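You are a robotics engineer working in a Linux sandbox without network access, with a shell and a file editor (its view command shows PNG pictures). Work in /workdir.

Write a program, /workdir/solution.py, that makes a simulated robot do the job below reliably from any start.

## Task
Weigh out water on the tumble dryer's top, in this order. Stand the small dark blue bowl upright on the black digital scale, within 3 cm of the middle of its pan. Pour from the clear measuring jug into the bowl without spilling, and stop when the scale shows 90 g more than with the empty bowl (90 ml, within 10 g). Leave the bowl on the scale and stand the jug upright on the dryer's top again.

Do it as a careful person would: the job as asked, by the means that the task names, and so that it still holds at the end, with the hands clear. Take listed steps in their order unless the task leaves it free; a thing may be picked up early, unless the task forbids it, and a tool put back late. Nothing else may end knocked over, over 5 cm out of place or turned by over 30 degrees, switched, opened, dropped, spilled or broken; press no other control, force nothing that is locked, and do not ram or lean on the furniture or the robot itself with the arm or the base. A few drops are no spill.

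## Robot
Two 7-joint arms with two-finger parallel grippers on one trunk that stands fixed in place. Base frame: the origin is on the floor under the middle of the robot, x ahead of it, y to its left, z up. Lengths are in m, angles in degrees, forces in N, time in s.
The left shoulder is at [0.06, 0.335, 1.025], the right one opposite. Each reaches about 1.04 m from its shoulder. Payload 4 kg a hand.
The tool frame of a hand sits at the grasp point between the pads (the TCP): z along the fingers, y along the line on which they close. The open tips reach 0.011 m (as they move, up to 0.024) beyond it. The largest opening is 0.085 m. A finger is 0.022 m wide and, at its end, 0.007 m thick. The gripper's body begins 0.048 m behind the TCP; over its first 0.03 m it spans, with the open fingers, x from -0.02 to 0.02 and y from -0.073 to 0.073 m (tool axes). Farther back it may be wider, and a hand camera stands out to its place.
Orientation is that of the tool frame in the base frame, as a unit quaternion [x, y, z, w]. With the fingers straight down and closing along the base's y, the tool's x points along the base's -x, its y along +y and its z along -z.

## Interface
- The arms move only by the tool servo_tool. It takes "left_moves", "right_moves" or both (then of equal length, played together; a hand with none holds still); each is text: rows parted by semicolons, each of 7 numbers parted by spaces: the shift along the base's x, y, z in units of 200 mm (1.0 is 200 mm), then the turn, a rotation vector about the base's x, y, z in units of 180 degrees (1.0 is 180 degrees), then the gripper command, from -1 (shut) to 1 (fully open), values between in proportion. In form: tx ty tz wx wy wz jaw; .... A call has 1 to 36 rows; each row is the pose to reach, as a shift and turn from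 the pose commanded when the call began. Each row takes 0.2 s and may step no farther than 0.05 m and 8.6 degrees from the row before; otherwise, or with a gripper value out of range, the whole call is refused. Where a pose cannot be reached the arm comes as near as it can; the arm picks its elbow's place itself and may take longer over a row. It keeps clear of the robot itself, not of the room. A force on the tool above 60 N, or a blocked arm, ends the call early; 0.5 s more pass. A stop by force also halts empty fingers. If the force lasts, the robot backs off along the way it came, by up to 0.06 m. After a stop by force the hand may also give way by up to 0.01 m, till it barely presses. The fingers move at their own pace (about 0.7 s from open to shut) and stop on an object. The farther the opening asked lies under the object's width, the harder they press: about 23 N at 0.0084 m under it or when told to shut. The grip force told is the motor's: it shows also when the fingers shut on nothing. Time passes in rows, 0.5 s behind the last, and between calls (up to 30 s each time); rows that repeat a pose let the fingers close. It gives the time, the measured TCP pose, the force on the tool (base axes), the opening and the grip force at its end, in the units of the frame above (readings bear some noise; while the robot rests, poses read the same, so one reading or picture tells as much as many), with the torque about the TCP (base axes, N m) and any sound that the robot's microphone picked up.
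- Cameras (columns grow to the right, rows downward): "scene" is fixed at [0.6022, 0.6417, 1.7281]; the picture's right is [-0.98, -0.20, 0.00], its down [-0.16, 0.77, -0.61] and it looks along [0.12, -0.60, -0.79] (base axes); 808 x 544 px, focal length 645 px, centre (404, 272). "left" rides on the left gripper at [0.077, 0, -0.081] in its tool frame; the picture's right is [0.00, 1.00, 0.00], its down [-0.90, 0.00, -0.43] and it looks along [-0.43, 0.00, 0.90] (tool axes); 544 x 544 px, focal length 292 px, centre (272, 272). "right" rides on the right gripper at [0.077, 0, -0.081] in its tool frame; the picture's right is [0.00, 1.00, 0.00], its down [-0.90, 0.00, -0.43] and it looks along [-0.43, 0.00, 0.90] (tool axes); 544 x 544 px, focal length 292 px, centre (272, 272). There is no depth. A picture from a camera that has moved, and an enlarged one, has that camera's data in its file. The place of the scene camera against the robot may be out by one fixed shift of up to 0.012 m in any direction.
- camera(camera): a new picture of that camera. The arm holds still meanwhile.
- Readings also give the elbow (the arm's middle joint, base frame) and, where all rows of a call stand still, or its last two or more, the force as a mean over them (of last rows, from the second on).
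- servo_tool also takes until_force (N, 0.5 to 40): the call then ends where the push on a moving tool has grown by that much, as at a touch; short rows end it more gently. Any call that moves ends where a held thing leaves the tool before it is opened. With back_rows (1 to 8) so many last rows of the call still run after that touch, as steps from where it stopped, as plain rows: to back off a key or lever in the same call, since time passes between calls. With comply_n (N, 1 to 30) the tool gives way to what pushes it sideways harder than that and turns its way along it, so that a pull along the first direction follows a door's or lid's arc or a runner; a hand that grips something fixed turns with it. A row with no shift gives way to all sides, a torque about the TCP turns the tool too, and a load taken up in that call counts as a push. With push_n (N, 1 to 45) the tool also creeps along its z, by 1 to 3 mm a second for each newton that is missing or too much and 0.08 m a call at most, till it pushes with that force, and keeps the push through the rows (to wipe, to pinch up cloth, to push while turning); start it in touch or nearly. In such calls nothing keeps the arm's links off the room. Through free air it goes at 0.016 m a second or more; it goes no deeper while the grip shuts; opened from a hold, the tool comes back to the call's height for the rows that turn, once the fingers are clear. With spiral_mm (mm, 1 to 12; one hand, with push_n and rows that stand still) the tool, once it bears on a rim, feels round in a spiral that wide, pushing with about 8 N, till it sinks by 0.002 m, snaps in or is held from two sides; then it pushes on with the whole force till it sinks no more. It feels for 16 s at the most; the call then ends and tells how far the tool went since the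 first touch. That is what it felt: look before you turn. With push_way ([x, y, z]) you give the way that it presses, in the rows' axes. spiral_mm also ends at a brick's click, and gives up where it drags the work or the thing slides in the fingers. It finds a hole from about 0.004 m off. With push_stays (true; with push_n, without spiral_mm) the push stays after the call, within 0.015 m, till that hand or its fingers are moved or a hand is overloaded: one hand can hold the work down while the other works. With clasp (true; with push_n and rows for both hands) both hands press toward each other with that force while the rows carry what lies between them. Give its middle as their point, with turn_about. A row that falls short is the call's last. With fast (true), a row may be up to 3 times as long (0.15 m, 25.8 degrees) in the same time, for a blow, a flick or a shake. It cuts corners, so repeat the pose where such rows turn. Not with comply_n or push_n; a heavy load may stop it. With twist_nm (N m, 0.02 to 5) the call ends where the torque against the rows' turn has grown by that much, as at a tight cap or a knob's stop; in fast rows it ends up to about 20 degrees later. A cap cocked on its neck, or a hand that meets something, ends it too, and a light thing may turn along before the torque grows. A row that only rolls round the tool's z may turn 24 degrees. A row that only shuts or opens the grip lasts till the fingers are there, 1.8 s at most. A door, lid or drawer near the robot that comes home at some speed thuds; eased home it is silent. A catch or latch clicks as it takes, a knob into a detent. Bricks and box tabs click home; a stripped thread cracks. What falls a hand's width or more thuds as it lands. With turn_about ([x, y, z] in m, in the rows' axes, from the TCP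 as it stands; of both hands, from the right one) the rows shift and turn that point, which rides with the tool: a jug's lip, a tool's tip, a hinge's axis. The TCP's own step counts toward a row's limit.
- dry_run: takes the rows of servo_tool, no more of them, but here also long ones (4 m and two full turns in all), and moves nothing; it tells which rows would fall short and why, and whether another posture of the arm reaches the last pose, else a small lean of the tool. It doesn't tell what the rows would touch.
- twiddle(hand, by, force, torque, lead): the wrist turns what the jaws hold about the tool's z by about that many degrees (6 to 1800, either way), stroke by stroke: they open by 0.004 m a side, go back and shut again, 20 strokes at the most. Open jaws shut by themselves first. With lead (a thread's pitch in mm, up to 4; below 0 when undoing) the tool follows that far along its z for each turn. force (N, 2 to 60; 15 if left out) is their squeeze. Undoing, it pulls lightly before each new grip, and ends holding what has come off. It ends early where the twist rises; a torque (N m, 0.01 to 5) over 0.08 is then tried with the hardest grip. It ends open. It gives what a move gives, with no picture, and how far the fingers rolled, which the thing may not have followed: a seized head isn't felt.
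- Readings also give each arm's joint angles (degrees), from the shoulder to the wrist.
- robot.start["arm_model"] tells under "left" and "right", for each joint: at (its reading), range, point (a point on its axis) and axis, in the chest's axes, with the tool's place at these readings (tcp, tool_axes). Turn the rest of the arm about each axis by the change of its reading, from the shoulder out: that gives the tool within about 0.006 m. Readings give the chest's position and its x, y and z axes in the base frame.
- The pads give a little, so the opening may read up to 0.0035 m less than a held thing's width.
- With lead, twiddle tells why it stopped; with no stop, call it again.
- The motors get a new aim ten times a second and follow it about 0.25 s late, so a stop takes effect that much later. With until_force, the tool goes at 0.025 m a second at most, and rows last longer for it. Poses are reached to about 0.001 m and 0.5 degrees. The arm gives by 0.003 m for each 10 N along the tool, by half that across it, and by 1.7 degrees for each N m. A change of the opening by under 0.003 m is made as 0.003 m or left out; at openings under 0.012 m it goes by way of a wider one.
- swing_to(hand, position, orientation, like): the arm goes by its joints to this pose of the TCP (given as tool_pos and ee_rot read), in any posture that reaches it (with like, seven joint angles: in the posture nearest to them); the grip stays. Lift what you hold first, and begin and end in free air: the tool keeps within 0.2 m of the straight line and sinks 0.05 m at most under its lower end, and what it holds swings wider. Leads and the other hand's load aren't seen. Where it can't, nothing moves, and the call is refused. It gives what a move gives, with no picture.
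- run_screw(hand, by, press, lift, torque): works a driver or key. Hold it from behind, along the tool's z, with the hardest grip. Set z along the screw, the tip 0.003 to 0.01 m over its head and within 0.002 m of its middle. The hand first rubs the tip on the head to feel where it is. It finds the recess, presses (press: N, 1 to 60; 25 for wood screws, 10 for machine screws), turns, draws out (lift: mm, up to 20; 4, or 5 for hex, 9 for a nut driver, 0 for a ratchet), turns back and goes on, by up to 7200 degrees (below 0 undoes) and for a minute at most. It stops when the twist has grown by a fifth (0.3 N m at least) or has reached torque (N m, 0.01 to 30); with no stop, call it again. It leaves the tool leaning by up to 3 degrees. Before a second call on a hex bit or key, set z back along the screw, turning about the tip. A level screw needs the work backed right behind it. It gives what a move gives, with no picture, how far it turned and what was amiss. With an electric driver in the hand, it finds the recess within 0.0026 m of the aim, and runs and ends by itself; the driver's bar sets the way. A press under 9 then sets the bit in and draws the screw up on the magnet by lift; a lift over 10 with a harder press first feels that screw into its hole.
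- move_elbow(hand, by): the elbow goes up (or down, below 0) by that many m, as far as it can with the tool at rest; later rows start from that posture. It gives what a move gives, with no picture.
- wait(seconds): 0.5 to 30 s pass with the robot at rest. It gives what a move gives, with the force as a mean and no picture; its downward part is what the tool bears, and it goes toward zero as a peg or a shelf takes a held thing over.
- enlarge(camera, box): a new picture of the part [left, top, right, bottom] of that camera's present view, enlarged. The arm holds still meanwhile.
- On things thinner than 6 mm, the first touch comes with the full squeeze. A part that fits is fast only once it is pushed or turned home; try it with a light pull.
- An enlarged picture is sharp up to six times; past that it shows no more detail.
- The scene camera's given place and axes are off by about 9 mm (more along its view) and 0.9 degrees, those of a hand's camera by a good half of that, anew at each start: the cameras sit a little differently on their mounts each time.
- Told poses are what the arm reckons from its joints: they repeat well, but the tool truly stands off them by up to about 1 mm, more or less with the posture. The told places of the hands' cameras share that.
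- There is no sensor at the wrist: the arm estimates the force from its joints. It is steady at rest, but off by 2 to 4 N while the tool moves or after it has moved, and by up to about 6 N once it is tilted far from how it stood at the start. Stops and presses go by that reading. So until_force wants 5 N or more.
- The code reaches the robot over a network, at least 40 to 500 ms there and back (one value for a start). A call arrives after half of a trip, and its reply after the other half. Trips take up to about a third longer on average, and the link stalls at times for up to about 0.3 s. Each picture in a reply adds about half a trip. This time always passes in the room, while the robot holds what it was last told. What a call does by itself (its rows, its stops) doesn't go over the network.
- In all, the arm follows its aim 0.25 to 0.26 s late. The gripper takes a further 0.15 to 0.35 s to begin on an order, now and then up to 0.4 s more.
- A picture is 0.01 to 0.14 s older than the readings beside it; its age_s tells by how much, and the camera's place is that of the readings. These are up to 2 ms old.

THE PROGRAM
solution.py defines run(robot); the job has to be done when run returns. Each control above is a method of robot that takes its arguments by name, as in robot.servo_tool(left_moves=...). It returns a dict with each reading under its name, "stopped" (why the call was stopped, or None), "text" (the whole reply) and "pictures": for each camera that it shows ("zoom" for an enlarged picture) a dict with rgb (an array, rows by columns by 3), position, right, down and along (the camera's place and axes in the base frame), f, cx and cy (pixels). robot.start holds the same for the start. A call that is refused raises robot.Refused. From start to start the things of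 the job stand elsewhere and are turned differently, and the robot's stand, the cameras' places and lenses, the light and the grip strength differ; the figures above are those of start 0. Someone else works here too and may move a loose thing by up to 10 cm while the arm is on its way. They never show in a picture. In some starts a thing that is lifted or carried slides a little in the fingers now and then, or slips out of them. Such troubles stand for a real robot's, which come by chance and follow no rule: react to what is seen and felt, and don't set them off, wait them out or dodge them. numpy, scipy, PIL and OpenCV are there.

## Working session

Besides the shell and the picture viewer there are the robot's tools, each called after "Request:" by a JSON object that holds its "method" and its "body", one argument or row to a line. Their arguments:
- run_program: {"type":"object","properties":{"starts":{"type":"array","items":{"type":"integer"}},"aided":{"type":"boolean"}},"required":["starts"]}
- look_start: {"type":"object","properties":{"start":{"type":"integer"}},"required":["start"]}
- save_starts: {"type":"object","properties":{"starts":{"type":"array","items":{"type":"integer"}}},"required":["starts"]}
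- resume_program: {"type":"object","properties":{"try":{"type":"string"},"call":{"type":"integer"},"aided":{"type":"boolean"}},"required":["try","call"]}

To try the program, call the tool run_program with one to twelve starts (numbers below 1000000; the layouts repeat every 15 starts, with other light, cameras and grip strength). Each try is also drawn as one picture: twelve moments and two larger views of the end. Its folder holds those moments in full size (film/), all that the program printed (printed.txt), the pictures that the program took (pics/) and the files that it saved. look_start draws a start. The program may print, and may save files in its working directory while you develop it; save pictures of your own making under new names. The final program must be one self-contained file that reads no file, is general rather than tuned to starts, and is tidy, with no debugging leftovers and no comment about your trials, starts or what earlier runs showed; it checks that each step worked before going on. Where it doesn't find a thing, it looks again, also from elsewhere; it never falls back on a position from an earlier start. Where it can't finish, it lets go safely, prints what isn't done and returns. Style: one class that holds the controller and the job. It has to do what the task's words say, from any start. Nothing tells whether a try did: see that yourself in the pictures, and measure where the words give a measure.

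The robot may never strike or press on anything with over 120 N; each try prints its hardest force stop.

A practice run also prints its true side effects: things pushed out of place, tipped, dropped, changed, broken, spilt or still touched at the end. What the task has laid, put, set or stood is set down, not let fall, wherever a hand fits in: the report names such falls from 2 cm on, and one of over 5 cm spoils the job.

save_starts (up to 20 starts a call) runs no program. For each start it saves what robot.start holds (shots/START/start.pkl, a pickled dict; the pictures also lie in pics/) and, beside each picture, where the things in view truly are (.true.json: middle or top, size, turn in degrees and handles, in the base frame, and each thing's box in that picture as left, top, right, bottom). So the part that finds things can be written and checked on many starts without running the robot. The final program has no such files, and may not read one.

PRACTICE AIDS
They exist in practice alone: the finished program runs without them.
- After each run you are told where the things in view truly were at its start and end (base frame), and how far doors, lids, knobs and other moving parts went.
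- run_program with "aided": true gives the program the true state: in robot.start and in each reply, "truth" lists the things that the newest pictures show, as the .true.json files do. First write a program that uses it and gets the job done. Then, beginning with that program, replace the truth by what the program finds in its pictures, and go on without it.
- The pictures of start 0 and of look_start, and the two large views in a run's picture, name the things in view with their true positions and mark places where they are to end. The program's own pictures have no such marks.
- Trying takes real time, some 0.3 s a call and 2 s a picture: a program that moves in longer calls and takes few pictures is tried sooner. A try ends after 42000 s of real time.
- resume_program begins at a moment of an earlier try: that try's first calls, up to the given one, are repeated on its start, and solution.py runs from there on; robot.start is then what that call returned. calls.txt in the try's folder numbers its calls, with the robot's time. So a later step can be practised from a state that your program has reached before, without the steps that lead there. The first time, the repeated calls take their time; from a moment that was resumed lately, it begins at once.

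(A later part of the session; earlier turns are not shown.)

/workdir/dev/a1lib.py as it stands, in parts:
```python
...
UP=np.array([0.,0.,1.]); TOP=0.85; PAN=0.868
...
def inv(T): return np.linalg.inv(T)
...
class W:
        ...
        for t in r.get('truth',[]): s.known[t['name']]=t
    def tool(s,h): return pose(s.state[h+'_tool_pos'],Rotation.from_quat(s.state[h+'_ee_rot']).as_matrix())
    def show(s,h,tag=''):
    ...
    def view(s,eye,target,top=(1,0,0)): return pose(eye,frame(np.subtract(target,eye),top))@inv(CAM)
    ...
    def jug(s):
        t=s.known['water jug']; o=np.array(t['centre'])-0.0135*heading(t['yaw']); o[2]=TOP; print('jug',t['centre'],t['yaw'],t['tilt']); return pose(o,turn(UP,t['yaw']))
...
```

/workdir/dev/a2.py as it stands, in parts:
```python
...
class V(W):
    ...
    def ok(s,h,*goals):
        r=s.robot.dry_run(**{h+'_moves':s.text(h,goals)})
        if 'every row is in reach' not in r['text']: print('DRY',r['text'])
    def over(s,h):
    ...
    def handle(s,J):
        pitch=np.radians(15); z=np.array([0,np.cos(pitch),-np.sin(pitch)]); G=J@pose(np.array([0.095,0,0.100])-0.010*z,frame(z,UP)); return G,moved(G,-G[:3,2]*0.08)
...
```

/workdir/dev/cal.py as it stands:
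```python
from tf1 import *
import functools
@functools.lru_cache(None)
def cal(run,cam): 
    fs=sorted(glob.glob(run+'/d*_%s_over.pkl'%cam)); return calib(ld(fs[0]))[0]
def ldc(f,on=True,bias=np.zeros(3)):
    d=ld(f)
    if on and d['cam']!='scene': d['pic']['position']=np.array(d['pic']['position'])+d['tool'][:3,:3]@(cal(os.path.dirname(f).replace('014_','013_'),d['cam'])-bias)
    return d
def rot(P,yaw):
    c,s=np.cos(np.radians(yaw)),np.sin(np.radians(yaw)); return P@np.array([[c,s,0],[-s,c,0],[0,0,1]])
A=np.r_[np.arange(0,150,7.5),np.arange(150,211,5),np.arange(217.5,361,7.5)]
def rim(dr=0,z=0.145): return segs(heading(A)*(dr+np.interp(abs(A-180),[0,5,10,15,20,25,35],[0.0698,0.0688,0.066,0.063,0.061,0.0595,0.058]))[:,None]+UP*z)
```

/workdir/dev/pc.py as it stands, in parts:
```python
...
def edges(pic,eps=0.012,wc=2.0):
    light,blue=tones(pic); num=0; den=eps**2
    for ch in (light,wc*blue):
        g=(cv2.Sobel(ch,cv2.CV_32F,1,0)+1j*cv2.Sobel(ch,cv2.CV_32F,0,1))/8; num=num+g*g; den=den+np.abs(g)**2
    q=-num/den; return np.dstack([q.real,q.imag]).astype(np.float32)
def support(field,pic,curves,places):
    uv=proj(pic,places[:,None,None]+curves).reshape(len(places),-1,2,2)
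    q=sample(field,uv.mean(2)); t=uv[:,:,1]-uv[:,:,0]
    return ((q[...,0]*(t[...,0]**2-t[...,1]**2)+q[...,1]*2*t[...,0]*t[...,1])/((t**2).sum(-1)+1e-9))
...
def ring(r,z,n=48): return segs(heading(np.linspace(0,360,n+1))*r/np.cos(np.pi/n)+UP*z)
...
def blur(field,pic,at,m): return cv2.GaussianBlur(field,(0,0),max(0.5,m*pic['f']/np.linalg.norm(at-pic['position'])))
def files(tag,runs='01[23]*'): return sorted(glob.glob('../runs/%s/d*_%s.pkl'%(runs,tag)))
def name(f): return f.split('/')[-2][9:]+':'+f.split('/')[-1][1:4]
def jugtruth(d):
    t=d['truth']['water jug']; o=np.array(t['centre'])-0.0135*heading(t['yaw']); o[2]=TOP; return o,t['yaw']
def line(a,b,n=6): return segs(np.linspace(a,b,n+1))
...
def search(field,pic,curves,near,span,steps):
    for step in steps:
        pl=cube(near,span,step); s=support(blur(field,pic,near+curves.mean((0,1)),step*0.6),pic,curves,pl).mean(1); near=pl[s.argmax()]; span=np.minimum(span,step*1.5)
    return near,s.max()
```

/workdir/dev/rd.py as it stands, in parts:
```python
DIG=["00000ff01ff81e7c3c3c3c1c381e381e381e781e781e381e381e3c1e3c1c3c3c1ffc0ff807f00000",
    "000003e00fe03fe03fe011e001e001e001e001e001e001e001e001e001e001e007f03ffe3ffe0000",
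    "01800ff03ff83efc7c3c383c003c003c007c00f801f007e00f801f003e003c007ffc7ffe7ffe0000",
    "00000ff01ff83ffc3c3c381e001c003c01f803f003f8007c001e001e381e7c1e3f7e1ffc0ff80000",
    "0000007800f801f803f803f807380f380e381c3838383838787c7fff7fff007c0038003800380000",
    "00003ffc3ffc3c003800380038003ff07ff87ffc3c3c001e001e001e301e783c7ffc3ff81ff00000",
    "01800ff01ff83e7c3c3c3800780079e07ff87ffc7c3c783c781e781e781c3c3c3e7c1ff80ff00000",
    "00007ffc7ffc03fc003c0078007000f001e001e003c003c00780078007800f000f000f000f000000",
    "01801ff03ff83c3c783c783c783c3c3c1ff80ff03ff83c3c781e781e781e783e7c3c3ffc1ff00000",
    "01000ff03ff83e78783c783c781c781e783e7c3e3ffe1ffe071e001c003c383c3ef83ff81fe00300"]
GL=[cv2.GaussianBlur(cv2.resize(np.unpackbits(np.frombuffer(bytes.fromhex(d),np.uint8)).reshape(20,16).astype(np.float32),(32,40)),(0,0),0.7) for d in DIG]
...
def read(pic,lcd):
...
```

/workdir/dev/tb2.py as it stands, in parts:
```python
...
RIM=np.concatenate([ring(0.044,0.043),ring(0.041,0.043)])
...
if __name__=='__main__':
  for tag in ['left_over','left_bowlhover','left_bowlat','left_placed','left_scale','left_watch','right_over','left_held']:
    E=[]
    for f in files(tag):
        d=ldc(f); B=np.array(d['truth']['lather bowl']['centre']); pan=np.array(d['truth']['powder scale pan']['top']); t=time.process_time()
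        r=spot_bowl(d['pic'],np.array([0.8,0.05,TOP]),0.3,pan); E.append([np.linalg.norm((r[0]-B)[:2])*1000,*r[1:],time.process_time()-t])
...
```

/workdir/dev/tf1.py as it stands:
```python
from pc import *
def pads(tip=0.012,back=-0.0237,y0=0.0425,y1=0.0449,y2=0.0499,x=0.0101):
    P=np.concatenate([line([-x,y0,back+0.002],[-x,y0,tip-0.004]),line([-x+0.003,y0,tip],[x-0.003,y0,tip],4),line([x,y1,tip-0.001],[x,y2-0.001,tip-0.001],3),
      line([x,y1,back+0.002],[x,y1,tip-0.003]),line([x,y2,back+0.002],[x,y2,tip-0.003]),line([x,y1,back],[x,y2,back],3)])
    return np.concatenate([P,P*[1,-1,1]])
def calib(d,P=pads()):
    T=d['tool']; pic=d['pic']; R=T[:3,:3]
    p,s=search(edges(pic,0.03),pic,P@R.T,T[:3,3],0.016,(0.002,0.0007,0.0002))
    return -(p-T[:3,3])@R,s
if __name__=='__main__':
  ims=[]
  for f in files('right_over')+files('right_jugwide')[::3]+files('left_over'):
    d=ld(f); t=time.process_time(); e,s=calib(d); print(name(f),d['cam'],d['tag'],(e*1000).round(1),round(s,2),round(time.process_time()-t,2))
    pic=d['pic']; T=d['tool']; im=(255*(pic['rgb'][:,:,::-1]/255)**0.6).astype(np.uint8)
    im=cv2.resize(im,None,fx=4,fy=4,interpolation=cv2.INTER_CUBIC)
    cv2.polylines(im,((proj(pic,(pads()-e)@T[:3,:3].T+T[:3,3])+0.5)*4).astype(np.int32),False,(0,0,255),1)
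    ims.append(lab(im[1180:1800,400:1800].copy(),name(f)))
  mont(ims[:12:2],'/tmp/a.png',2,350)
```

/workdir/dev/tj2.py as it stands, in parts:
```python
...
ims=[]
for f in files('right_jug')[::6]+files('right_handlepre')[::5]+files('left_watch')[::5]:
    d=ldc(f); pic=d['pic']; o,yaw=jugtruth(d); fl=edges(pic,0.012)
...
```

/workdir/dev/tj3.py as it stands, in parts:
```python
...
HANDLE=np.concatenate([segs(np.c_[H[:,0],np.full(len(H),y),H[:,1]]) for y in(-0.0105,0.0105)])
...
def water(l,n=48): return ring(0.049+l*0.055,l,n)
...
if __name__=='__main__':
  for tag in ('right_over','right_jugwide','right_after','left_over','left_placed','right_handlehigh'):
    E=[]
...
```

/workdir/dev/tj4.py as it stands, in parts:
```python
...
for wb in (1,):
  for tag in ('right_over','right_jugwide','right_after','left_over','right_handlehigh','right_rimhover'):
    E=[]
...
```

```bash
cd /workdir/dev; cat > tb3.py <<'E'
from tb2 import *
for tag in ['left_bowlhover','left_bowl','left_watch']:
    E=[]
    for f in files(tag):
        d=ldc(f); pic=d['pic']; B=np.array(d['truth']['lather bowl']['centre']); B[2]=TOP if B[2]<0.88 else PAN; fl=edges(pic,0.012)
        p,s=search(fl,pic,RIM,B,[0.012,0.012,0],(0.002,0.0005)); u=B-pic['position']; u[2]=0; u/=np.linalg.norm(u)
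        q,s2=search(fl,pic,RIM,B,0.012,(0.002,0.0005))
        if s>0.5: E.append(np.r_[(p-B)@u*1000,np.cross(u,p-B)[2]*1000,s,(q-B)@u*1000,(q-B)[2]*1000,s2])
    E=np.array(E); print(tag,len(E),np.median(E,0).round(2),(1.48*np.median(np.abs(E-np.median(E,0)),0)).round(2))
E
time python tb3.py
```

```text
left_bowlhover 23 [-1.44  1.34  0.69 -3.07  4.    0.71] [1.38 2.08 0.05 1.74 1.48 0.03]
left_bowl 14 [ 1.19 -0.63  0.64 -9.96 12.25  0.79] [2.71 2.88 0.05 2.61 1.11 0.04]
left_watch 14 [-0.56 -0.11  0.8  -9.63  7.5   0.89] [2.61 1.51 0.04 1.53 2.22 0.01]
real	0m9.204s
user	0m8.872s
sys	0m0.238s
```

```bash
cd /workdir/dev; grep -h "STOP\|DRY" ../runs/01[234]*/log.txt ../runs/0*/printed.txt | sort | uniq -c | head; grep -A3 -B8 "^turned" ../runs/012_start7/log.txt | cut -c1-200; cat > tl.py <<'E'
from tj3 import *
print(ld(files('right_jug')[0])['truth']['water jug'])
for f in files('right_handlepre')+sorted(glob.glob('../runs/014*/d*pre*.pkl')):
    d=ldc(f); pic=d['pic']; o,yaw=jugtruth(d); fl=edges(pic,0.012); b=blur(fl,pic,o+UP*0.1,0.0005)
    L=np.arange(0.04,0.12,0.0005); s3=[support(b,pic,water(l),o[None]).mean() for l in L]; l=L[np.argmax(s3)]
    M=np.concatenate([rot(HANDLE,yaw),rot(rim(),yaw)[::2],water(0.076,24)])
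    p,s=search(fl,pic,M,o,[0.03,0.03,0],(0.002,0.0007))
    print(name(f),round(l*1000,1),round(float(max(s3)),2),((p-o)*1000).round(1)[:2],round(float(s),2))
E
python tl.py
```

```text
      1 DRY right hand would fall short: row 1, 2, 3, 4 (row 1: the arm would meet the other arm; short by 0.005 m and 2.0 degrees; no clear posture reaches the last pose from here; it does with the tool turned by [4.0, 13.0, 7.0] degrees about the base axes)
      1 DRY right hand would fall short: row 1, 2, 3, 4 (row 1: the arm would meet the other arm; short by 0.043 m and 20.0 degrees; no clear posture reaches the last pose from here; it does with the tool turned by [3.0, 1.0, 15.0] degrees about the base axes)
      1 STOP stopped in row 3 (right hand): the force on the tool changed by as much as was asked; the commanded pose now lies on the row's line, as far along as the tool got
      7 STOP stopped in row 5 (right hand): the force on the tool changed by as much as was asked; the commanded pose now lies on the row's line, as far along as the tool got
     13 STOP stopped in row 6 (right hand): the force on the tool changed by as much as was asked; the commanded pose now lies on the row's line, as far along as the tool got
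{'name': 'water jug', 'centre': [0.83, -0.209, 0.922], 'size': [0.173, 0.12, 0.145], 'yaw': -137.0, 'tilt': 0, 'foot_top_z': [0.85, 0.995], 'handles': [[0.771, -0.264, 0.93]]}
10:022 82.5 0.67 [5.9 1.8] 0.46
14:017 80.0 0.6 [3.8 1.2] 0.49
5:022 81.0 0.69 [3.2 1. ] 0.48
7:022 79.5 0.6 [1.9 5.2] 0.44
15:022 80.0 0.68 [0.4 5.9] 0.45
16:024 82.0 0.52 [ 5.8 -0.2] 0.53
17:027 79.5 0.6 [4.5 1.2] 0.45
18:022 79.0 0.66 [0.4 1.2] 0.51
19:024 80.0 0.55 [3.1 0.4] 0.44
21:022 79.0 0.56 [ 3.2 -0.9] 0.52
23:019 79.5 0.64 [3.2 4.5] 0.45
24:029 81.5 0.63 [4.5 1.8] 0.56
26:027 78.5 0.64 [0.4 1.1] 0.5
27:027 80.5 0.62 [3.8 2.5] 0.5
28:022 81.5 0.58 [4.4 1.1] 0.52
27:001 80.0 0.65 [3.9 1.8] 0.5
27:004 81.0 0.62 [2.5 5.9] 0.48
27:007 80.0 0.62 [1.8 1.8] 0.44
27:010 80.0 0.61 [-0.2  1.1] 0.46
27:013 80.0 0.61 [0.5 1.1] 0.54
27:016 80.5 0.6 [2.5 5.2] 0.47grep: ../runs/012_start7/log.txt: No such file or directory
```

```bash
cd /workdir/dev; cat > tl2.py <<'E'
from tj3 import *
for tag in ('right_handlepre','right_jug','right_rimhover'):
  E=[]
  for f in files(tag):
    d=ldc(f); pic=d['pic']; o,yaw=jugtruth(d); fl=edges(pic,0.012); b=blur(fl,pic,o+UP*0.1,0.0005); best=(0,)
    for r in np.arange(0.050,0.056,0.0005):
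        p,s=search(fl,pic,ring(r,0),o+UP*0.08,[0.003,0.003,0.008],(0.001,)); best=max(best,(s,r*1000,(p[2]-TOP)*1000))
    E.append(best)
  print(tag,np.median(E,0),np.std(E,0))
E
python tl2.py; grep -B3 -A6 "^turned" ../runs/012_start7/printed.txt | cut -c1-220; grep -h -A1 "^shut\|^lift" ../runs/014*/*.txt | cut -c1-200 | head -30; cat g1.py
```

```text
right_handlepre [ 0.7371 52.     80.    ] [0.0401 0.7226 1.5691]
right_jug [ 0.8935 52.     81.5   ] [0.0245 0.8063 4.9165]
right_rimhover [ 0.6951 51.5    83.    ] [0.0317 1.224  4.8756]
jug [0.664, -0.235, 0.922] -16.0 0
shut t 51.9 [0.6719, -0.2846, 0.9884] err [-0.6  0.1  0.1] [-0.27  0.1   0.15] F [-2.0, 3.5, 0.9] M [-0.48, -0.18, 0.04] gap 0.0055 q [  0  35   2  70 -12  64  29] 
lift t 53.8 [0.6726, -0.2849, 1.0029] err [ 0.1 -0.2 -0.4] [-0.15  0.13  0.05] F [-2.0, 2.9, -8.5] M [-0.73, -0.37, -0.2] gap 0.0055 q [  0  35   2  68 -12  66  28] 
turned t 57.7 [0.675, -0.2348, 1.0058] err [0.4 0.6 2.5] [-0.42 -0.08 -0.21] F [-1.9, 2.8, 1.6] M [-0.55, -0.39, 0.1] gap 0.0051 q [ 28  39  27  63  -6  70 -57] 
jug [0.723, -0.215, 0.923] -94.0 1
STOP stopped in row 3 (right hand): the force on the tool changed by as much as was asked; the commanded pose now lies on the row's line, as far along as the tool got
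down t 59.4 [0.6751, -0.2346, 1.0059] err [0. 0. 0.] [0. 0. 0.] F [-0.9, 3.5, 0.5] M [-0.71, -0.44, 0.0] gap 0.0051 q [ 28  39  27  63  -6  70 -57] stopped in row 3 (right hand): the force on the tool changed by as much 
jug [0.723, -0.215, 0.922] -94.0 0
look t 67.6 [0.6265, -0.2086, 1.1389] err [-0.8 -0.7 -0.6] [0.13 0.29 0.41] F [0.4, 3.3, -2.5] M [-0.41, -0.18, -0.35] gap 0.085 q [ 29  13  17  85   3  48 -15] 
jug [0.723, -0.215, 0.922] -94.0 0
def run(robot):
    robot.start['pictures'].update(robot.camera(camera='right')['pictures'])
    s=W(robot); h='right'; s.gap[h]=0.028
    for pitch,zg,depth in [(15,0.100,0.010),(30,0.095,0.010),(30,0.095,0.004),(40,0.088,0.004),(15,0.100,0.002),(15,0.100,0.010)]:
        s.shot(h,'pre'); J=s.jug(); p=np.radians(pitch); z=np.array([0,np.cos(p),-np.sin(p)]); G=J@pose(np.array([0.095,0,zg])-depth*z,frame(z,UP)); pre=moved(G,-G[:3,2]*0.06)
        s.move(h,pre,gap=0.028); s.move(h,G,speed=0.05); s.move(h,gap=0,hold=3); g0=s.state['right_finger_gap']; s.shot(h,'shut'); j0=s.known['water jug']
        s.move(h,moved(G,UP*0.03),speed=0.03,hold=5); s.shot(h,'lift'); j=s.known['water jug']
        print('=>',pitch,zg,depth,'gap',g0,s.state['right_finger_gap'],'force',s.state['right_gripper_force'],j0['centre'],j0['tilt'],j['centre'],j['tilt'])
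        s.move(h,G,speed=0.02); s.move(h,gap=0.028,hold=3); s.move(h,pre,speed=0.06)
```

```bash
cd /workdir/dev; cat > final.py <<'E'
"""Weigh out water: stand the bowl on the scale, pour 90 g from the jug, stand the jug again.

The left hand carries the bowl and then watches the scale; the right hand works the jug.
Things are found by fitting their outlines to the edges in the hand cameras' pictures.
Lengths are in m, angles in degrees, poses are 4 x 4 matrices in the base frame.
"""
from itertools import product

import cv2
import numpy as np
from scipy.spatial.transform import Rotation

UP = np.array([0.0, 0.0, 1.0])

# The job.
TARGET, TOLERANCE = 90, 10

# The robot.
SHOULDER = {'left': np.array([0.06, 0.335, 1.025]), 'right': np.array([0.06, -0.335, 1.025])}
WRIST_LENGTH, WRIST_NEAR, WRIST_FAR = 0.3095, 0.26, 0.70
CAMERA_PLACE, CAMERA_ALONG = (0.077, 0.0, -0.081), (-0.43, 0.0, 0.90)
OPEN = 0.085
POSTURE = {'left': [15, 15, -15, 80, 15, 60, -35], 'right': [-15, 15, 0, 85, 0, 54, 0],
           'handle': [-15, 50, -30, 110, -3, -63, 28]}
VIEWPOINTS = ((0.55, 0.19), (0.67, 0.17), (0.60, 0.29), (0.62, 0.11))

# The things. The scale's x runs from its display to its pan, the jug's from its axis to its handle.
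TOP, PAN = 0.85, 0.868
WORK_MIDDLE, WORK_SPAN = np.array([0.8, 0.0, TOP]), 0.35
SCALE_HALF_WIDTH, DISPLAY_TO_PAN = 0.085, 0.104
BOWL_RADIUS, BOWL_HEIGHT, BOWL_TAPER = 0.044, 0.043, 14
JUG_RADIUS, JUG_HEIGHT, JUG_TAPER, JUG_FOOT, JUG_LIP = 0.058, 0.145, 4, 0.05, 0.073
HANDLE_HOLD, HANDLE_PITCH, HANDLE_THICKNESS = np.array([0.095, 0.0, 0.094]), 32, 0.0099

# Pouring. Tilted by t, the jug has TILT_VOLUME * tan(t) ml less room under its lip than upright;
# of so much EXCESS over the lip, so much RUNS_OUT in one dip.
TILT_VOLUME, BRIM = 560.0, 0.150
EXCESS = np.linspace(1, 400, 400)
RUNS_OUT = EXCESS - (EXCESS ** -1.5 + 2.84e-4) ** (-2 / 3)
CLEARANCE, STEEPEST = 0.013, 75

# The display's digits 0 to 9, as bitmaps of 20 rows by 16 columns.
DIGITS = ('00000ff01ff81e7c3c3c3c1c381e381e381e781e781e381e381e3c1e3c1c3c3c1ffc0ff807f00000',
          '000003e00fe03fe03fe011e001e001e001e001e001e001e001e001e001e001e007f03ffe3ffe0000',
          '01800ff03ff83efc7c3c383c003c003c007c00f801f007e00f801f003e003c007ffc7ffe7ffe0000',
          '00000ff01ff83ffc3c3c381e001c003c01f803f003f8007c001e001e381e7c1e3f7e1ffc0ff80000',
          '0000007800f801f803f803f807380f380e381c3838383838787c7fff7fff007c0038003800380000',
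          '00003ffc3ffc3c003800380038003ff07ff87ffc3c3c001e001e001e301e783c7ffc3ff81ff00000',
          '01800ff01ff83e7c3c3c3800780079e07ff87ffc7c3c783c781e781e781c3c3c3e7c1ff80ff00000',
          '00007ffc7ffc03fc003c0078007000f001e001e003c003c00780078007800f000f000f000f000000',
          '01801ff03ff83c3c783c783c783c3c3c1ff80ff03ff83c3c781e781e781e783e7c3c3ffc1ff00000',
          '01000ff03ff83e78783c783c781c781e783e7c3e3ffe1ffe071e001c003c383c3ef83ff81fe00300')


# ---------------------------------------------------------------- geometry

def unit(vector):
    return np.asarray(vector, float) / np.linalg.norm(vector)


def heading(angle):
    angle = np.radians(angle)
    return np.stack([np.cos(angle), np.sin(angle), 0 * angle], -1)


def azimuth(vector):
    return np.degrees(np.arctan2(vector[1], vector[0]))


def wrap(angle):
    return (angle + 180) % 360 - 180


def turn(axis, angle):
    return Rotation.from_rotvec(unit(axis) * np.radians(angle)).as_matrix()


def frame(z, towards_x):
    z = unit(z)
    y = unit(np.cross(z, towards_x))
    return np.column_stack([np.cross(y, z), y, z])


def pose(place, axes=np.eye(3)):
    matrix = np.eye(4)
    matrix[:3, :3], matrix[:3, 3] = axes, place
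    return matrix


def raised(start, height):
    return pose(UP * height) @ start


def carried(by, points):
    return np.asarray(points) @ by[:3, :3].T + by[:3, 3]


def apart(one, other):
    return np.linalg.norm((one - other)[:2])


def change(start, goal):
    """Shift and rotation vector (radians) from one pose to another, in the base's axes."""
    return goal[:3, 3] - start[:3, 3], Rotation.from_matrix(goal[:3, :3] @ start[:3, :3].T).as_rotvec()


def viewing(eye, target, picture_top=(1, 0, 0)):
    """The tool pose that puts the hand's camera at the eye, looking at the target."""
    camera = pose(CAMERA_PLACE, frame(CAMERA_ALONG, (1, 0, 0)))
    return pose(eye, frame(np.subtract(target, eye), picture_top)) @ np.linalg.inv(camera)


def rim_pinch(around, lean, radius, height, taper, overlap):
    """A grip on a vessel's wall, relative to its foot; the tool leans along the rim."""
    out = heading(around)
    down = -UP * np.cos(np.radians(taper)) - out * np.sin(np.radians(taper))
    along = np.cross(UP, out) * np.sign(lean)
    fingers = down * np.cos(np.radians(lean)) + along * np.sin(np.radians(abs(lean)))
    place = out * radius + UP * height + down * np.cos(np.radians(lean)) * overlap / 2
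    return pose(place + fingers * (overlap / 2 - 0.023), frame(fingers, along))


def wrist_reach(hand, tool):
    return np.linalg.norm(tool[:3, 3] - WRIST_LENGTH * tool[:3, 2] - SHOULDER[hand])


# ---------------------------------------------------------------- outlines, as lists of short strokes

def strokes(points):
    return np.stack([points[:-1], points[1:]], 1)


def ring(radius, height, count=48):
    return strokes(heading(np.linspace(0, 360, count + 1)) * radius / np.cos(np.pi / count) + UP * height)


def water_ring(level, count=48):
    return ring(0.0476 + 0.055 * level, level, count)


def jug_rim(wider=0.0):
    angles = np.r_[0:150:7.5, 150:210:5, 210:361:7.5]
    spout = np.interp(abs(angles - 180), [0, 5, 10, 15, 25, 35], [0.0118, 0.0108, 0.008, 0.005, 0.0015, 0])
    return strokes(heading(angles) * (JUG_RADIUS + spout + wider)[:, None] + UP * JUG_HEIGHT)


def jug_handle():
    out = np.array([62, 69, 76, 83, 89, 94, 95.5, 95.5, 95, 94.5]) / 1000
    up = np.array([134, 134, 134, 133, 129, 120, 105, 85, 65, 45]) / 1000
    return np.concatenate([strokes(np.c_[out, np.full(len(out), side), up]) for side in (-0.0105, 0.0105)])


def open_pads():
    """The edges of the open fingers' pads that the hand's camera sees, in the tool frame."""
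    ends = [((-10.1, 42.5, -21.7), (-10.1, 42.5, 8), 7), ((-7.1, 42.5, 12), (7.1, 42.5, 12), 5),
            ((10.1, 44.9, -21.7), (10.1, 44.9, 9), 7), ((10.1, 44.9, 11), (10.1, 48.9, 11), 4),
            ((10.1, 49.9, -21.7), (10.1, 49.9, 9), 7), ((10.1, 44.9, -23.7), (10.1, 49.9, -23.7), 4)]
    pad = np.concatenate([strokes(np.linspace(*edge)) for edge in ends]) / 1000
    return np.concatenate([pad, pad * [1, -1, 1]])


# ---------------------------------------------------------------- pictures

def analysed(picture):
    """The picture with its blueness and its edges (their doubled directions, weak ones shortened)."""
    tones = np.log(cv2.GaussianBlur(picture['rgb'].astype(np.float32), (0, 0), 0.7) + 12)
    blue = tones[..., 2] - tones[..., 0]
    slopes = [(cv2.Sobel(layer, cv2.CV_32F, 1, 0) + 1j * cv2.Sobel(layer, cv2.CV_32F, 0, 1)) / 8
              for layer in (tones.mean(2), 2 * blue)]
    edges = -sum(slope ** 2 for slope in slopes) / (sum(abs(slope) ** 2 for slope in slopes) + 0.012 ** 2)
    return dict(picture, blue=blue, edges=np.dstack([edges.real, edges.imag]).astype(np.float32))


def project(picture, points):
    axes = np.array([picture['right'], picture['down'], picture['along']], np.float32)
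    seen = (points - picture['position']).astype(np.float32) @ axes.T
    middle = np.array([picture['cx'] - 0.5, picture['cy'] - 0.5], np.float32)
    return seen[..., :2] * (np.float32(picture['f']) / np.maximum(seen[..., 2:], 1e-3)) + middle


def sample(layer, pixels):
    return cv2.remap(layer, pixels, None, cv2.INTER_LINEAR)


def lattice(middle, spans, step):
    ticks = [np.arange(-span, span + step / 2, step) for span in spans]
    return middle + np.stack(np.meshgrid(*ticks), -1).reshape(-1, 3)


def support(picture, outlines, slack):
    """How well the picture's edges run along each of the outlines, within the slack: 1 at best."""
    distance = np.linalg.norm(outlines[len(outlines) // 2].mean((0, 1)) - picture['position'])
    edges = cv2.GaussianBlur(picture['edges'], (0, 0), max(0.5, slack * picture['f'] / distance))
    ends = project(picture, outlines)
    seen = sample(edges, ends.mean(2))
    across, down = np.moveaxis(ends[:, :, 1] - ends[:, :, 0], -1, 0)
    agreement = seen[..., 0] * (across ** 2 - down ** 2) + seen[..., 1] * 2 * across * down
    return (agreement / (across ** 2 + down ** 2 + 1e-9)).mean(1)


def fit(picture, outline, near, spans, steps):
    """The place near a guess where an outline fits best, and its support there."""
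    for step in steps:
        places = lattice(near, spans, step)
        scores = support(picture, places[:, None, None] + outline, 0.6 * step)
        near, spans = places[scores.argmax()], np.minimum(spans, 1.5 * step)
    return near, scores.max()


def round_places(picture, places, radius, height):
    """The likeliest of these places for a vessel with such a rim, and their support."""
    scores = support(picture, places[:, None, None] + ring(radius, height, 24), 0.0015)
    best = np.argsort(-scores)[:4000]
    return places[best], scores[best]


def bluer_within(picture, places, inner, outer, height, contrast):
    """How much of the contrast in blueness shows between two circles about each place: 1 at most."""
    within, around = (sample(picture['blue'], project(picture, places[:, None] + ring(radius, height, 24)[:, 0]))
                      for radius in (inner, outer))
    return np.clip((within - around) / contrast, -1, 1).mean(1)


def find_pads(picture):
    """By how much the camera sits off its told place, in the tool's axes."""
    axes, place = picture['tool'][:3, :3], picture['tool'][:3, 3]
    seen, score = fit(picture, open_pads() @ axes.T, place, [0.018] * 3, (0.002, 0.0007, 0.0002))
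    return (place - seen) @ axes if score > 0.6 else None


def find_bowl(picture, scale, near=WORK_MIDDLE, span=WORK_SPAN):
    """The middle of the bowl's foot, on the dryer or on the scale."""
    places = lattice(near, (span, span, 0), 0.004)
    ahead, aside, _ = carried(np.linalg.inv(scale), places).T
    places[:, 2] = np.where((abs(ahead + 0.018) < 0.11) & (abs(aside) < SCALE_HALF_WIDTH), PAN, TOP)
    places, scores = round_places(picture, places, BOWL_RADIUS, BOWL_HEIGHT)
    scores = (scores + bluer_within(picture, places, 0.036, 0.062, BOWL_HEIGHT, 0.25)) / 2
    if scores.max() < 0.52:
        return None
    rim = np.concatenate([ring(BOWL_RADIUS + wider, BOWL_HEIGHT) for wider in (-0.002, 0.001)])
    return fit(picture, rim, places[scores.argmax()], (0.004, 0.004, 0), (0.001, 0.0004))[0]


def find_jug(picture, near=WORK_MIDDLE, span=WORK_SPAN):
    """The middle of the upright jug's foot, by its rim and the bluish disc of water under it."""
    places, scores = round_places(picture, lattice(near, (span, span, 0), 0.004), JUG_RADIUS, JUG_HEIGHT)
    water = [support(picture, places[:, None, None] + water_ring(level, 24), 0.0015)
             + bluer_within(picture, places, 0.047, 0.058, level, 0.05) for level in np.arange(0.04, 0.12, 0.006)]
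    scores = (scores + np.max(water, 0)) / 3
    return places[scores.argmax()] if scores.max() > 0.5 else None


def measure_jug(picture, foot):
    """The jug's pose and its water level, from a close picture from above."""
    foot, _ = fit(picture, ring(JUG_RADIUS, JUG_HEIGHT), foot, (0.012, 0.012, 0), (0.002, 0.0007))
    angles = np.arange(0.0, 360.0, 1.0)
    marks = np.concatenate([jug_handle(), jug_rim()[20:32]])
    scores = support(picture, np.stack([foot + marks @ turn(UP, angle).T for angle in angles]), 0.001)
    angle = angles[scores.argmax()]
    rim = np.concatenate([jug_rim(-0.001), jug_rim(0.001)]) @ turn(UP, angle).T
    foot, score = fit(picture, rim, foot, [0.003] * 3, (0.001, 0.0004))
    if score < 0.45 or scores.max() < 1.2 * scores[abs(wrap(angles - angle)) > 20].max():
        return None
    levels = np.arange(0.03, 0.125, 0.0005)
    level = levels[support(picture, np.stack([foot + water_ring(level) for level in levels]), 0.0005).argmax()]
    return pose([foot[0], foot[1], TOP], turn(UP, angle)), level


def from_above(picture, plane, rows, columns, step):
    """The picture in grey as it lies in a plane, with the plane's x upward."""
    ahead, left = np.meshgrid(*[((count - 1) / 2 - np.arange(count)) * step for count in (rows, columns)],
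                              indexing='ij')
    points = carried(plane, np.stack([ahead, left, 0 * left], -1))
    return sample(cv2.cvtColor(picture['rgb'], cv2.COLOR_RGB2GRAY), project(picture, points))


def find_display(picture, near=WORK_MIDDLE, span=WORK_SPAN):
    """The pose of the scale's display: a bright oblong of 60 by 24 mm at the pan's height."""
    middle, size = np.array([near[0], near[1], PAN]), int(span * 2000)
    grey = from_above(picture, pose(middle), size, size, 0.001)
    display, least = None, 12
    for threshold in range(25, 250, 12):
        for border in cv2.findContours(np.uint8(grey > threshold), cv2.RETR_LIST, cv2.CHAIN_APPROX_NONE)[0]:
            area = cv2.contourArea(border)
            if not 900 < area < 1800:
                continue
            corners = cv2.boxPoints(cv2.minAreaRect(border))
            short, long = sorted(np.diff(corners[:3], axis=0), key=np.linalg.norm)
            height, width = np.linalg.norm(short), np.linalg.norm(long)
            misfit = abs(width - 59) + 2 * abs(height - 23) + 30 * (1 - area / (width * height))
            if misfit < least:
                left, ahead = ((size - 1) / 2 - corners.mean(0)) / 1000
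                angle = wrap(-2 * azimuth(long)) / 2
                display, least = pose(middle + [ahead, left, 0], turn(UP, angle)), misfit
    return display


def display_ink(picture, display):
    """The display's face, squared up and evenly lit: 1 where it is black."""
    grey = from_above(picture, display, 144, 288, 0.00025)
    lit = grey > (np.percentile(grey, 10) + np.percentile(grey[40:104, 40:248], 85)) / 2
    borders = cv2.findContours(np.uint8(lit), cv2.RETR_EXTERNAL, cv2.CHAIN_APPROX_NONE)[0]
    border = max(borders, key=cv2.contourArea)[:, 0].astype(np.float32)
    corners = np.array([border[np.argmax(border @ way)] for way in ((-1, -1), (1, -1), (1, 1), (-1, 1))])
    square = cv2.getPerspectiveTransform(corners, np.array([[0, 0], [239, 0], [239, 95], [0, 95]], np.float32))
    face = cv2.warpPerspective(grey, square, (240, 96))[4:-4, 4:-4]
    ink = 1 - face / (cv2.morphologyEx(face, cv2.MORPH_CLOSE, np.ones((27, 27))) + 1.0)
    blank, black = np.percentile(ink, [30, 96])
    return np.clip((ink - blank) / (black - blank + 1e-6), 0, 1).astype(np.float32)


def glyph(bitmap):
    bits = np.unpackbits(np.frombuffer(bytes.fromhex(bitmap), np.uint8)).reshape(20, 16)
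    return cv2.GaussianBlur(cv2.resize(bits.astype(np.float32), (32, 40)), (0, 0), 0.7)


def read_display(picture, display):
    """The grams shown; the digits stand at an even pitch to the left of the letter g."""
    ink = display_ink(picture, display)
    letters = [box for box in cv2.connectedComponentsWithStats(np.uint8(ink > 0.5))[2][1:] if box[3] > 40]
    if not letters:
        return None
    left, top, width, height, _ = max(letters, key=lambda box: box[0])
    ink, shown = cv2.GaussianBlur(ink, (0, 0), 1.0), ''
    for place in range(3):
        across, down = 0.756 * height / 32, height / 40
        column, row = left + width / 2 - height * (1.15 + 0.756 * place), top + 0.26 * height
        window = np.array([[across, 0, column - 0.5 - 20.5 * across], [0, down, row - 0.5 - 24.5 * down]])
        slot = cv2.warpAffine(ink, window, (42, 50), flags=cv2.INTER_LINEAR | cv2.WARP_INVERSE_MAP)
        if (slot[5:-5, 5:-5] > 0.5).mean() < 0.08:
            break
        scores = [cv2.matchTemplate(slot, glyph(bitmap), cv2.TM_CCOEFF_NORMED).max() for bitmap in DIGITS]
        if max(scores) < 0.8:
            return None
        shown = str(np.argmax(scores)) + shown
    return int(shown) if shown else None


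class WaterWeigher:
    """Controls both arms and does the job with them."""

    def __init__(self, robot):
        self.robot = robot
        self.state = robot.start
        self.aim = {hand: self.tool(hand) for hand in SHOULDER}
        self.gap = {hand: OPEN for hand in SHOULDER}
        self.camera_offset = {hand: np.zeros(3) for hand in SHOULDER}
        self.scale = None       # pose of the middle of the pan
        self.bowl = None        # middle of the bowl's foot
        self.jug = None         # pose in which the jug last stood
        self.level = None       # height of the water in the jug
        self.sag = 0.0          # how far the jug leans forward in the grip on its handle
        self.tilt = 0.0         # how far the held jug is tilted
        self.grams = None       # last reading of the scale
        self.tare = None        # its reading with the empty bowl

    # ------------------------------------------------------------ moving

    def tool(self, hand):
        return pose(self.state[hand + '_tool_pos'], Rotation.from_quat(self.state[hand + '_ee_rot']).as_matrix())

    def rows(self, hand, poses):
        jaw = 2 * self.gap[hand] / OPEN - 1
        changes = (change(self.aim[hand], goal) for goal in poses)
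        rows = (np.r_[shift / 0.2, rotation / np.pi, jaw] for shift, rotation in changes)
        return {hand + '_moves': ';'.join(' '.join('%.6f' % value for value in row) for row in rows)}

    def reachable(self, hand, poses):
        return 'every row is in reach' in self.robot.dry_run(**self.rows(hand, poses))['text']

    def play(self, hand, poses, **stops):
        """Run through the poses, one a row; tell whether the hand got to the last."""
        for first in range(0, len(poses), 36):
            part = poses[first:first + 36]
            self.state = self.robot.servo_tool(**self.rows(hand, part), **stops)
            shift, rotation = change(self.tool(hand), part[-1])
            if self.state['stopped'] or np.linalg.norm(shift) > 0.004 or np.linalg.norm(rotation) > 0.035:
                self.aim[hand] = self.tool(hand)
                return False
            self.aim[hand] = part[-1]
        return True

    def move(self, hand, *goals, speed=0.15, spin=30, **stops):
        """Go straight from goal to goal, at no more than so many m and degrees a second."""
        poses = [self.aim[hand]]
        for goal in goals:
            start = poses[-1]
            shift, rotation = change(start, goal)
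            seconds = max(np.linalg.norm(shift) / speed, np.degrees(np.linalg.norm(rotation)) / spin)
            for part in np.linspace(0, 1, int(seconds / 0.2) + 2)[1:]:
                axes = Rotation.from_rotvec(rotation * part).as_matrix() @ start[:3, :3]
                poses.append(pose(start[:3, 3] + shift * part, axes))
        return self.play(hand, poses[1:], **stops)

    def swing(self, hand, goal, posture):
        """Go by the joints into a known posture, or else straight."""
        try:
            self.state = self.robot.swing_to(hand=hand, position=goal[:3, 3].tolist(), like=POSTURE[posture],
                                             orientation=Rotation.from_matrix(goal[:3, :3]).as_quat().tolist())
            self.aim[hand] = self.tool(hand) if self.state['stopped'] else goal
        except self.robot.Refused:
            self.move(hand, goal)

    def set_gap(self, hand, gap):
        self.gap[hand] = gap
        self.play(hand, [self.aim[hand]] * 4)

    def holds(self, hand, thinnest=0.002, thickest=0.015):
        return thinnest < self.state[hand + '_finger_gap'] < thickest

    def lower(self, hand, goal):
        """Lower what the hand holds till it stands, which it should do at the goal."""
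        self.move(hand, raised(goal, -0.003), speed=0.015, until_force=10)

    def park(self, hand, viewpoint=VIEWPOINTS[0]):
        """Take the empty hand up and out of the way, open, looking down on its side of the dryer."""
        side = 1 if hand == 'left' else -1
        ahead, aside = viewpoint
        goal = viewing([ahead, side * aside, 1.29], [ahead + 0.12, side * (aside - 0.02), TOP])
        if self.aim[hand][2, 3] < 1.08:
            self.move(hand, raised(self.aim[hand], 1.09 - self.aim[hand][2, 3]))
        if self.gap[hand] < OPEN:
            self.set_gap(hand, OPEN)
        if not np.allclose(self.aim[hand], goal, atol=0.005):
            self.swing(hand, goal, hand)

    # ------------------------------------------------------------ looking

    def prepared(self, hand, picture):
        tool = self.tool(hand)
        place = np.asarray(picture['position']) + tool[:3, :3] @ self.camera_offset[hand]
        return analysed(dict(picture, hand=hand, tool=tool, position=place))

    def picture(self, hand):
        return self.prepared(hand, self.robot.camera(camera=hand)['pictures'][hand])

    def enlarged(self, picture, target, radius):
        """A new, enlarged picture of what lies about the target in a hand's present view."""
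        half = picture['f'] * radius / np.linalg.norm(target - picture['position'])
        size = np.array(picture['rgb'].shape[1::-1])
        middle = np.clip(project(picture, target), 20, size - 20)
        box = np.r_[np.maximum(middle - half, 0), np.minimum(middle + half, size)].astype(int).tolist()
        reply = self.robot.enlarge(camera=picture['hand'], box=box)
        return self.prepared(picture['hand'], reply['pictures']['zoom'])

    def survey(self, hand, find, what):
        """Look from one viewpoint after another till the finder gives something."""
        for viewpoint in VIEWPOINTS:
            self.park(hand, viewpoint)
            found = find(self.picture(hand))
            if found is not None:
                return found
        raise RuntimeError(what + ' could not be seen')

    def weigh(self, picture):
        """Find the scale in a hand's present view and read it till two readings agree."""
        display, before = find_display(picture), None
        for _ in range(0 if display is None else 6):
            close = self.enlarged(picture, display[:3, 3], 0.06)
            seen = find_display(close, display[:3, 3], 0.05)
            grams = None if seen is None else read_display(close, seen)
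            if grams is not None and before is not None and abs(grams - before) <= 1:
                self.scale, self.grams = seen @ pose([DISPLAY_TO_PAN, 0, 0]), grams
                return grams
            before = grams
        return None

    def see_scale_and_bowl(self, picture):
        if self.weigh(picture) is None:
            return None
        self.bowl = find_bowl(picture, self.scale)
        return self.bowl

    def see_jug(self, picture):
        """Find the jug in the right hand's present view, go over it and measure it."""
        foot = find_jug(picture)
        for _ in range(4):
            if foot is None:
                break
            self.move('right', viewing(foot + [-0.08, -0.01, 0.40], foot + [-0.03, 0, 0.10]))
            picture, before = self.picture('right'), foot
            foot = find_jug(picture, before, 0.13)
            if foot is not None and apart(foot, before) < 0.02:
                found = measure_jug(self.enlarged(picture, foot + UP * 0.11, 0.125), foot)
                if found is not None:
                    self.jug, self.level = found
                    return self.jug
        return None

    # ------------------------------------------------------------ carrying by the rim

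    def first_reachable(self, hand, options):
        """Of (cost, path) options, the cheapest path that the arm can follow from above."""
        for _, path in sorted(options, key=lambda option: option[0])[:40:3]:
            if self.reachable(hand, [raised(path[0], 0.06), *path, raised(path[-1], 0.06)]):
                return path
        raise RuntimeError('the %s hand finds no grip within its reach' % hand)

    def pinch(self, hand, grip):
        """Come down over a rim and shut the fingers on it; tell whether they hold it."""
        if not self.move(hand, grip, speed=0.06, until_force=10):
            return False
        self.set_gap(hand, 0)
        return self.holds(hand)

    def let_go_of_rim(self, hand):
        self.set_gap(hand, 0.03)
        self.move(hand, raised(self.aim[hand], 0.07), speed=0.08)

    # ------------------------------------------------------------ the bowl

    def bowl_centred(self, within):
        return self.bowl[2] == PAN and apart(self.bowl, self.scale[:3, 3]) < within

    def plan_bowl_grip(self):
        """A pinch on the bowl's wall, as upright as the reach allows, from the side away from the jug."""
        options = []
        for lean, around in product((20, -20, 30, -30, 40, -40, 50, -50, 58, -58), range(0, 360, 5)):
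            grip = rim_pinch(around, lean, BOWL_RADIUS - 0.003, BOWL_HEIGHT, BOWL_TAPER, 0.022)
            path = [pose(foot) @ grip for foot in (self.bowl, self.scale[:3, 3])]
            reach = max(wrist_reach('left', raised(tool, height)) for tool in path for height in (0, 0.07))
            askew = abs(wrap(azimuth(grip[:3, 2]) - azimuth(self.bowl - SHOULDER['left'])))
            options.append((abs(lean) + 0.3 * askew + 1500 * max(0, reach - WRIST_FAR) + 5 * (grip[1, 3] < 0), path))
        return pose(-self.bowl) @ self.first_reachable('left', options)[0]

    def hover_over_bowl(self):
        """Go over the bowl, following it till it is seen to stand still; give the grip relative to it."""
        planned_for = None
        self.gap['left'] = 0.036
        for _ in range(6):
            if planned_for is None or apart(self.bowl, planned_for) > 0.02:
                grip, planned_for = self.plan_bowl_grip(), self.bowl
            self.move('left', raised(pose(self.bowl) @ grip, 0.06))
            before, self.bowl = self.bowl, find_bowl(self.picture('left'), self.scale, self.bowl, 0.13)
            if self.bowl is None:
                break
            if apart(self.bowl, before) < 0.003:
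                return grip
        return None

    def carry_bowl(self):
        """One go at taking the bowl to the middle of the pan, just clear of the scale."""
        grip = self.hover_over_bowl()
        if grip is None:
            return
        if self.pinch('left', pose(self.bowl) @ grip):
            lifted = pose([*self.bowl[:2], PAN + 0.016]) @ grip
            if self.move('left', lifted, speed=0.05) and self.holds('left'):
                self.weigh(self.picture('right'))
                goal = pose(self.scale[:3, 3]) @ grip
                if self.move('left', raised(goal, 0.016), speed=0.1) and self.holds('left'):
                    self.lower('left', goal)
            if self.holds('left') and self.aim['left'][2, 3] > lifted[2, 3] - 0.002:
                self.lower('left', raised(self.aim['left'], TOP - PAN - 0.016))
        self.let_go_of_rim('left')

    def centre_bowl(self):
        for _ in range(6):
            self.survey('left', self.see_scale_and_bowl, 'the scale with the bowl')
            if self.bowl_centred(0.015) and self.grams > 0:
                return
            self.carry_bowl()
        raise RuntimeError('the bowl could not be stood on the scale')

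    # ------------------------------------------------------------ the jug

    def handle_grip(self, jug, short=0.0):
        """The tool pose that holds the handle's bar from its side, or that stops so far short of it."""
        fingers = np.array([0, np.cos(np.radians(HANDLE_PITCH)), -np.sin(np.radians(HANDLE_PITCH))])
        return jug @ pose(HANDLE_HOLD - (0.008 + short) * fingers, frame(fingers, UP))

    def handle_at_hand(self, jug):
        return (-115 < azimuth(jug[:3, 0]) < -50 and wrist_reach('right', self.handle_grip(jug)) < WRIST_FAR
                and wrist_reach('right', self.handle_grip(jug, 0.08)) > WRIST_NEAR)

    def plan_jug_turn(self):
        """A path that takes the jug by its rim to the scale's side and turns its handle towards the right."""
        foot, facing = self.jug[:3, 3], azimuth(self.jug[:3, 0])
        spot = carried(self.scale, [-0.02, -0.21, TOP - PAN])
        options = []
        for goal, share in product((-90, -75, -60, -105), (1, 0.75, 0.5)):
            angle = wrap(goal - facing)
            stands = [self.jug] + [pose(spot, turn(UP, facing + angle * share * part)) for part in (0, 0.33, 0.67, 1)]
            for lean, around in product((15, -15, 25, -25, 35, -35), np.r_[50:126:15, -50:-126:-15]):
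                grip = rim_pinch(around, lean, JUG_RADIUS, JUG_HEIGHT, JUG_TAPER, 0.03)
                path = [stand @ grip for stand in stands]
                reach = max(wrist_reach('right', raised(tool, 0.06)) for tool in path)
                askew = max(abs(wrap(azimuth(tool[:3, 2]) - 10)) for tool in path)
                far_side = max(0, path[0][0, 3] - max(spot[0] + 0.08, foot[0] - 0.03))
                cost = (0.1 * abs(angle) + 100 * (1 - share) + 0.3 * abs(lean) + 0.3 * abs(goal + 85) + 500 * far_side
                        + 2000 * max(0, reach - WRIST_FAR) + 0.5 * max(0, askew - 60) + 5 * max(0, askew - 90))
                options.append((cost, path))
        return self.first_reachable('right', options)

    def turn_jug(self):
        """One go at turning the jug, lifted a little by its rim."""
        path, foot = self.plan_jug_turn(), self.jug[:3, 3]
        self.gap['right'] = 0.036
        self.move('right', raised(path[0], 0.06))
        seen = find_jug(self.picture('right'), foot, 0.02)
        if seen is None or apart(seen, foot) > 0.008:
            return
        if self.pinch('right', path[0]):
            if self.move('right', raised(path[0], 0.015), speed=0.02) and self.holds('right'):
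                self.move('right', *[raised(tool, 0.015) for tool in path[1:]], speed=0.05, spin=25)
            if self.holds('right'):
                self.lower('right', raised(self.aim['right'], path[0][2, 3] - self.aim['right'][2, 3]))
        self.let_go_of_rim('right')

    def jug_is_there(self):
        """Whether the right hand, close before the handle, sees the jug where it was measured."""
        outline = np.concatenate([jug_handle(), jug_rim()[::2], water_ring(self.level, 24)]) @ self.jug[:3, :3].T
        seen, score = fit(self.picture('right'), outline, self.jug[:3, 3], (0.03, 0.03, 0), (0.002, 0.001))
        return score > 0.25 and apart(seen, self.jug[:3, 3]) < 0.009

    def grip_handle(self):
        """One go at shutting the fingers on the handle; tell whether they hold it."""
        before = self.handle_grip(self.jug, 0.08)
        self.park('right')
        self.gap['right'] = 0.026
        self.swing('right', raised(before, 1.12 - before[2, 3]), 'handle')
        if not (self.move('right', before) and self.jug_is_there()):
            return False
        if self.move('right', self.handle_grip(self.jug), speed=0.05, until_force=10):
            self.set_gap('right', 0)
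            if self.holds('right', 0.0075, 0.0135):
                return True
        self.let_go_of_handle()
        return False

    def let_go_of_handle(self):
        self.set_gap('right', 0.026)
        self.move('right', self.aim['right'] @ pose([0, 0, -0.08]), speed=0.06)

    def take_jug(self):
        for _ in range(8):
            self.survey('right', self.see_jug, 'the jug')
            if not self.handle_at_hand(self.jug):
                self.turn_jug()
            elif self.grip_handle():
                return
        raise RuntimeError('the jug could not be taken by its handle')

    def holding(self, jug):
        """The tool pose that holds the jug in this pose, though it sags in the grip."""
        return self.handle_grip(jug @ pose(HANDLE_HOLD, turn((0, 1, 0), self.sag)) @ pose(-HANDLE_HOLD))

    def pouring(self, tilt):
        """The tool pose at this tilt: the jug leans over its foot's edge, which stays beside the scale,
        till its lip is over the bowl's middle; its wall just clears the dryer, the scale and the bowl."""
        way = self.scale[:3, 1]
        axes = turn(np.cross(UP, way), tilt) @ frame(UP, -way)
        lip = np.array([-JUG_LIP, 0, JUG_HEIGHT])
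        wall = axes @ (lip - [-JUG_FOOT, 0, 0])
        run, rise = wall @ way, wall[2]
        edge = (self.bowl - self.scale[:3, 3]) @ way + SCALE_HALF_WIDTH
        short = max(0, edge + 0.022 - run)
        height = max(TOP + rise, PAN + (edge - short) * rise / run,
                     PAN + BOWL_HEIGHT + (BOWL_RADIUS - short) * rise / run)
        place = np.r_[(self.bowl - short * way)[:2], height + CLEARANCE]
        return self.holding(pose(place - axes @ lip, axes))

    def tilt_through(self, tilts):
        """Tilt the jug to each of these angles, one a row; tell whether all went well."""
        done = self.play('right', [self.pouring(tilt) for tilt in tilts])
        self.tilt = tilts[-1]
        if not done:
            upright = self.tool('right') @ np.linalg.inv(self.holding(np.eye(4)))
            self.tilt = np.degrees(np.arccos(min(1, upright[2, 2])))
        return done and self.holds('right', 0.0075, 0.02)

    def tilt_to(self, tilt, step):
        return self.tilt_through(np.linspace(self.tilt, tilt, int(abs(tilt - self.tilt) / step) + 2)[1:])

    def watch(self):
        """Read the scale from the left, and tell whether the bowl is seen on the middle of the pan."""
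        for eye in ((-0.12, 0.20, 0.24), (-0.07, 0.24, 0.22), (-0.16, 0.24, 0.27)):
            goal = viewing(carried(self.scale, eye), carried(self.scale, (-0.06, 0, 0.01)))
            if apart(self.aim['left'][:3, 3], goal[:3, 3]) > 0.02:
                self.move('left', goal)
            picture = self.picture('left')
            if self.weigh(picture) is not None:
                bowl = find_bowl(picture, self.scale, self.scale[:3, 3], 0.13)
                if bowl is not None:
                    self.bowl = bowl
                    return self.bowl_centred(0.025)
        return False

    def lift_jug(self):
        """Lift the jug and bring it, upright, to the scale's side; tell whether it came along."""
        self.sag = self.tilt = 0.0
        if not self.move('right', raised(self.aim['right'], 0.02), speed=0.02) or not self.holds('right', 0.0075, 0.02):
            return False
        self.sag = 2.5 + np.degrees(max(0, self.state['right_finger_gap'] - HANDLE_THICKNESS) / 0.038)
        if not self.reachable('right', [self.pouring(tilt) for tilt in range(0, 61, 10)]):
            raise RuntimeError('the arm cannot tilt the jug over the bowl')
        return self.move('right', self.holding(raised(self.jug, 0.015)), self.pouring(0), speed=0.05, spin=20)

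    def pour(self):
        """Pour in short dips, each sized by what the scale showed the one before to bring."""
        room = TILT_VOLUME * (BRIM - self.level) / JUG_LIP
        if not self.tilt_to(np.degrees(np.arctan(room / TILT_VOLUME)) - 4, 3.0):
            return
        for dip in range(10):
            before, missing = self.grams, self.tare + TARGET - self.grams
            if missing <= 5:
                return
            portion = min(missing, 17) if dip == 0 else missing if missing <= 30 else min(45, 0.65 * missing)
            tilt = np.degrees(np.arctan((room + np.interp(portion, RUNS_OUT, EXCESS)) / TILT_VOLUME))
            if tilt > STEEPEST:
                raise RuntimeError('no more water comes from the jug')
            down = np.linspace(self.tilt, tilt, max(4, int(np.ceil((tilt - self.tilt) / 2.2))) + 1)[1:]
            if not (self.tilt_through([*down, *[tilt] * 6, tilt - 3.5, tilt - 7]) and self.watch()):
                return
            brought = max(0, self.grams - before)
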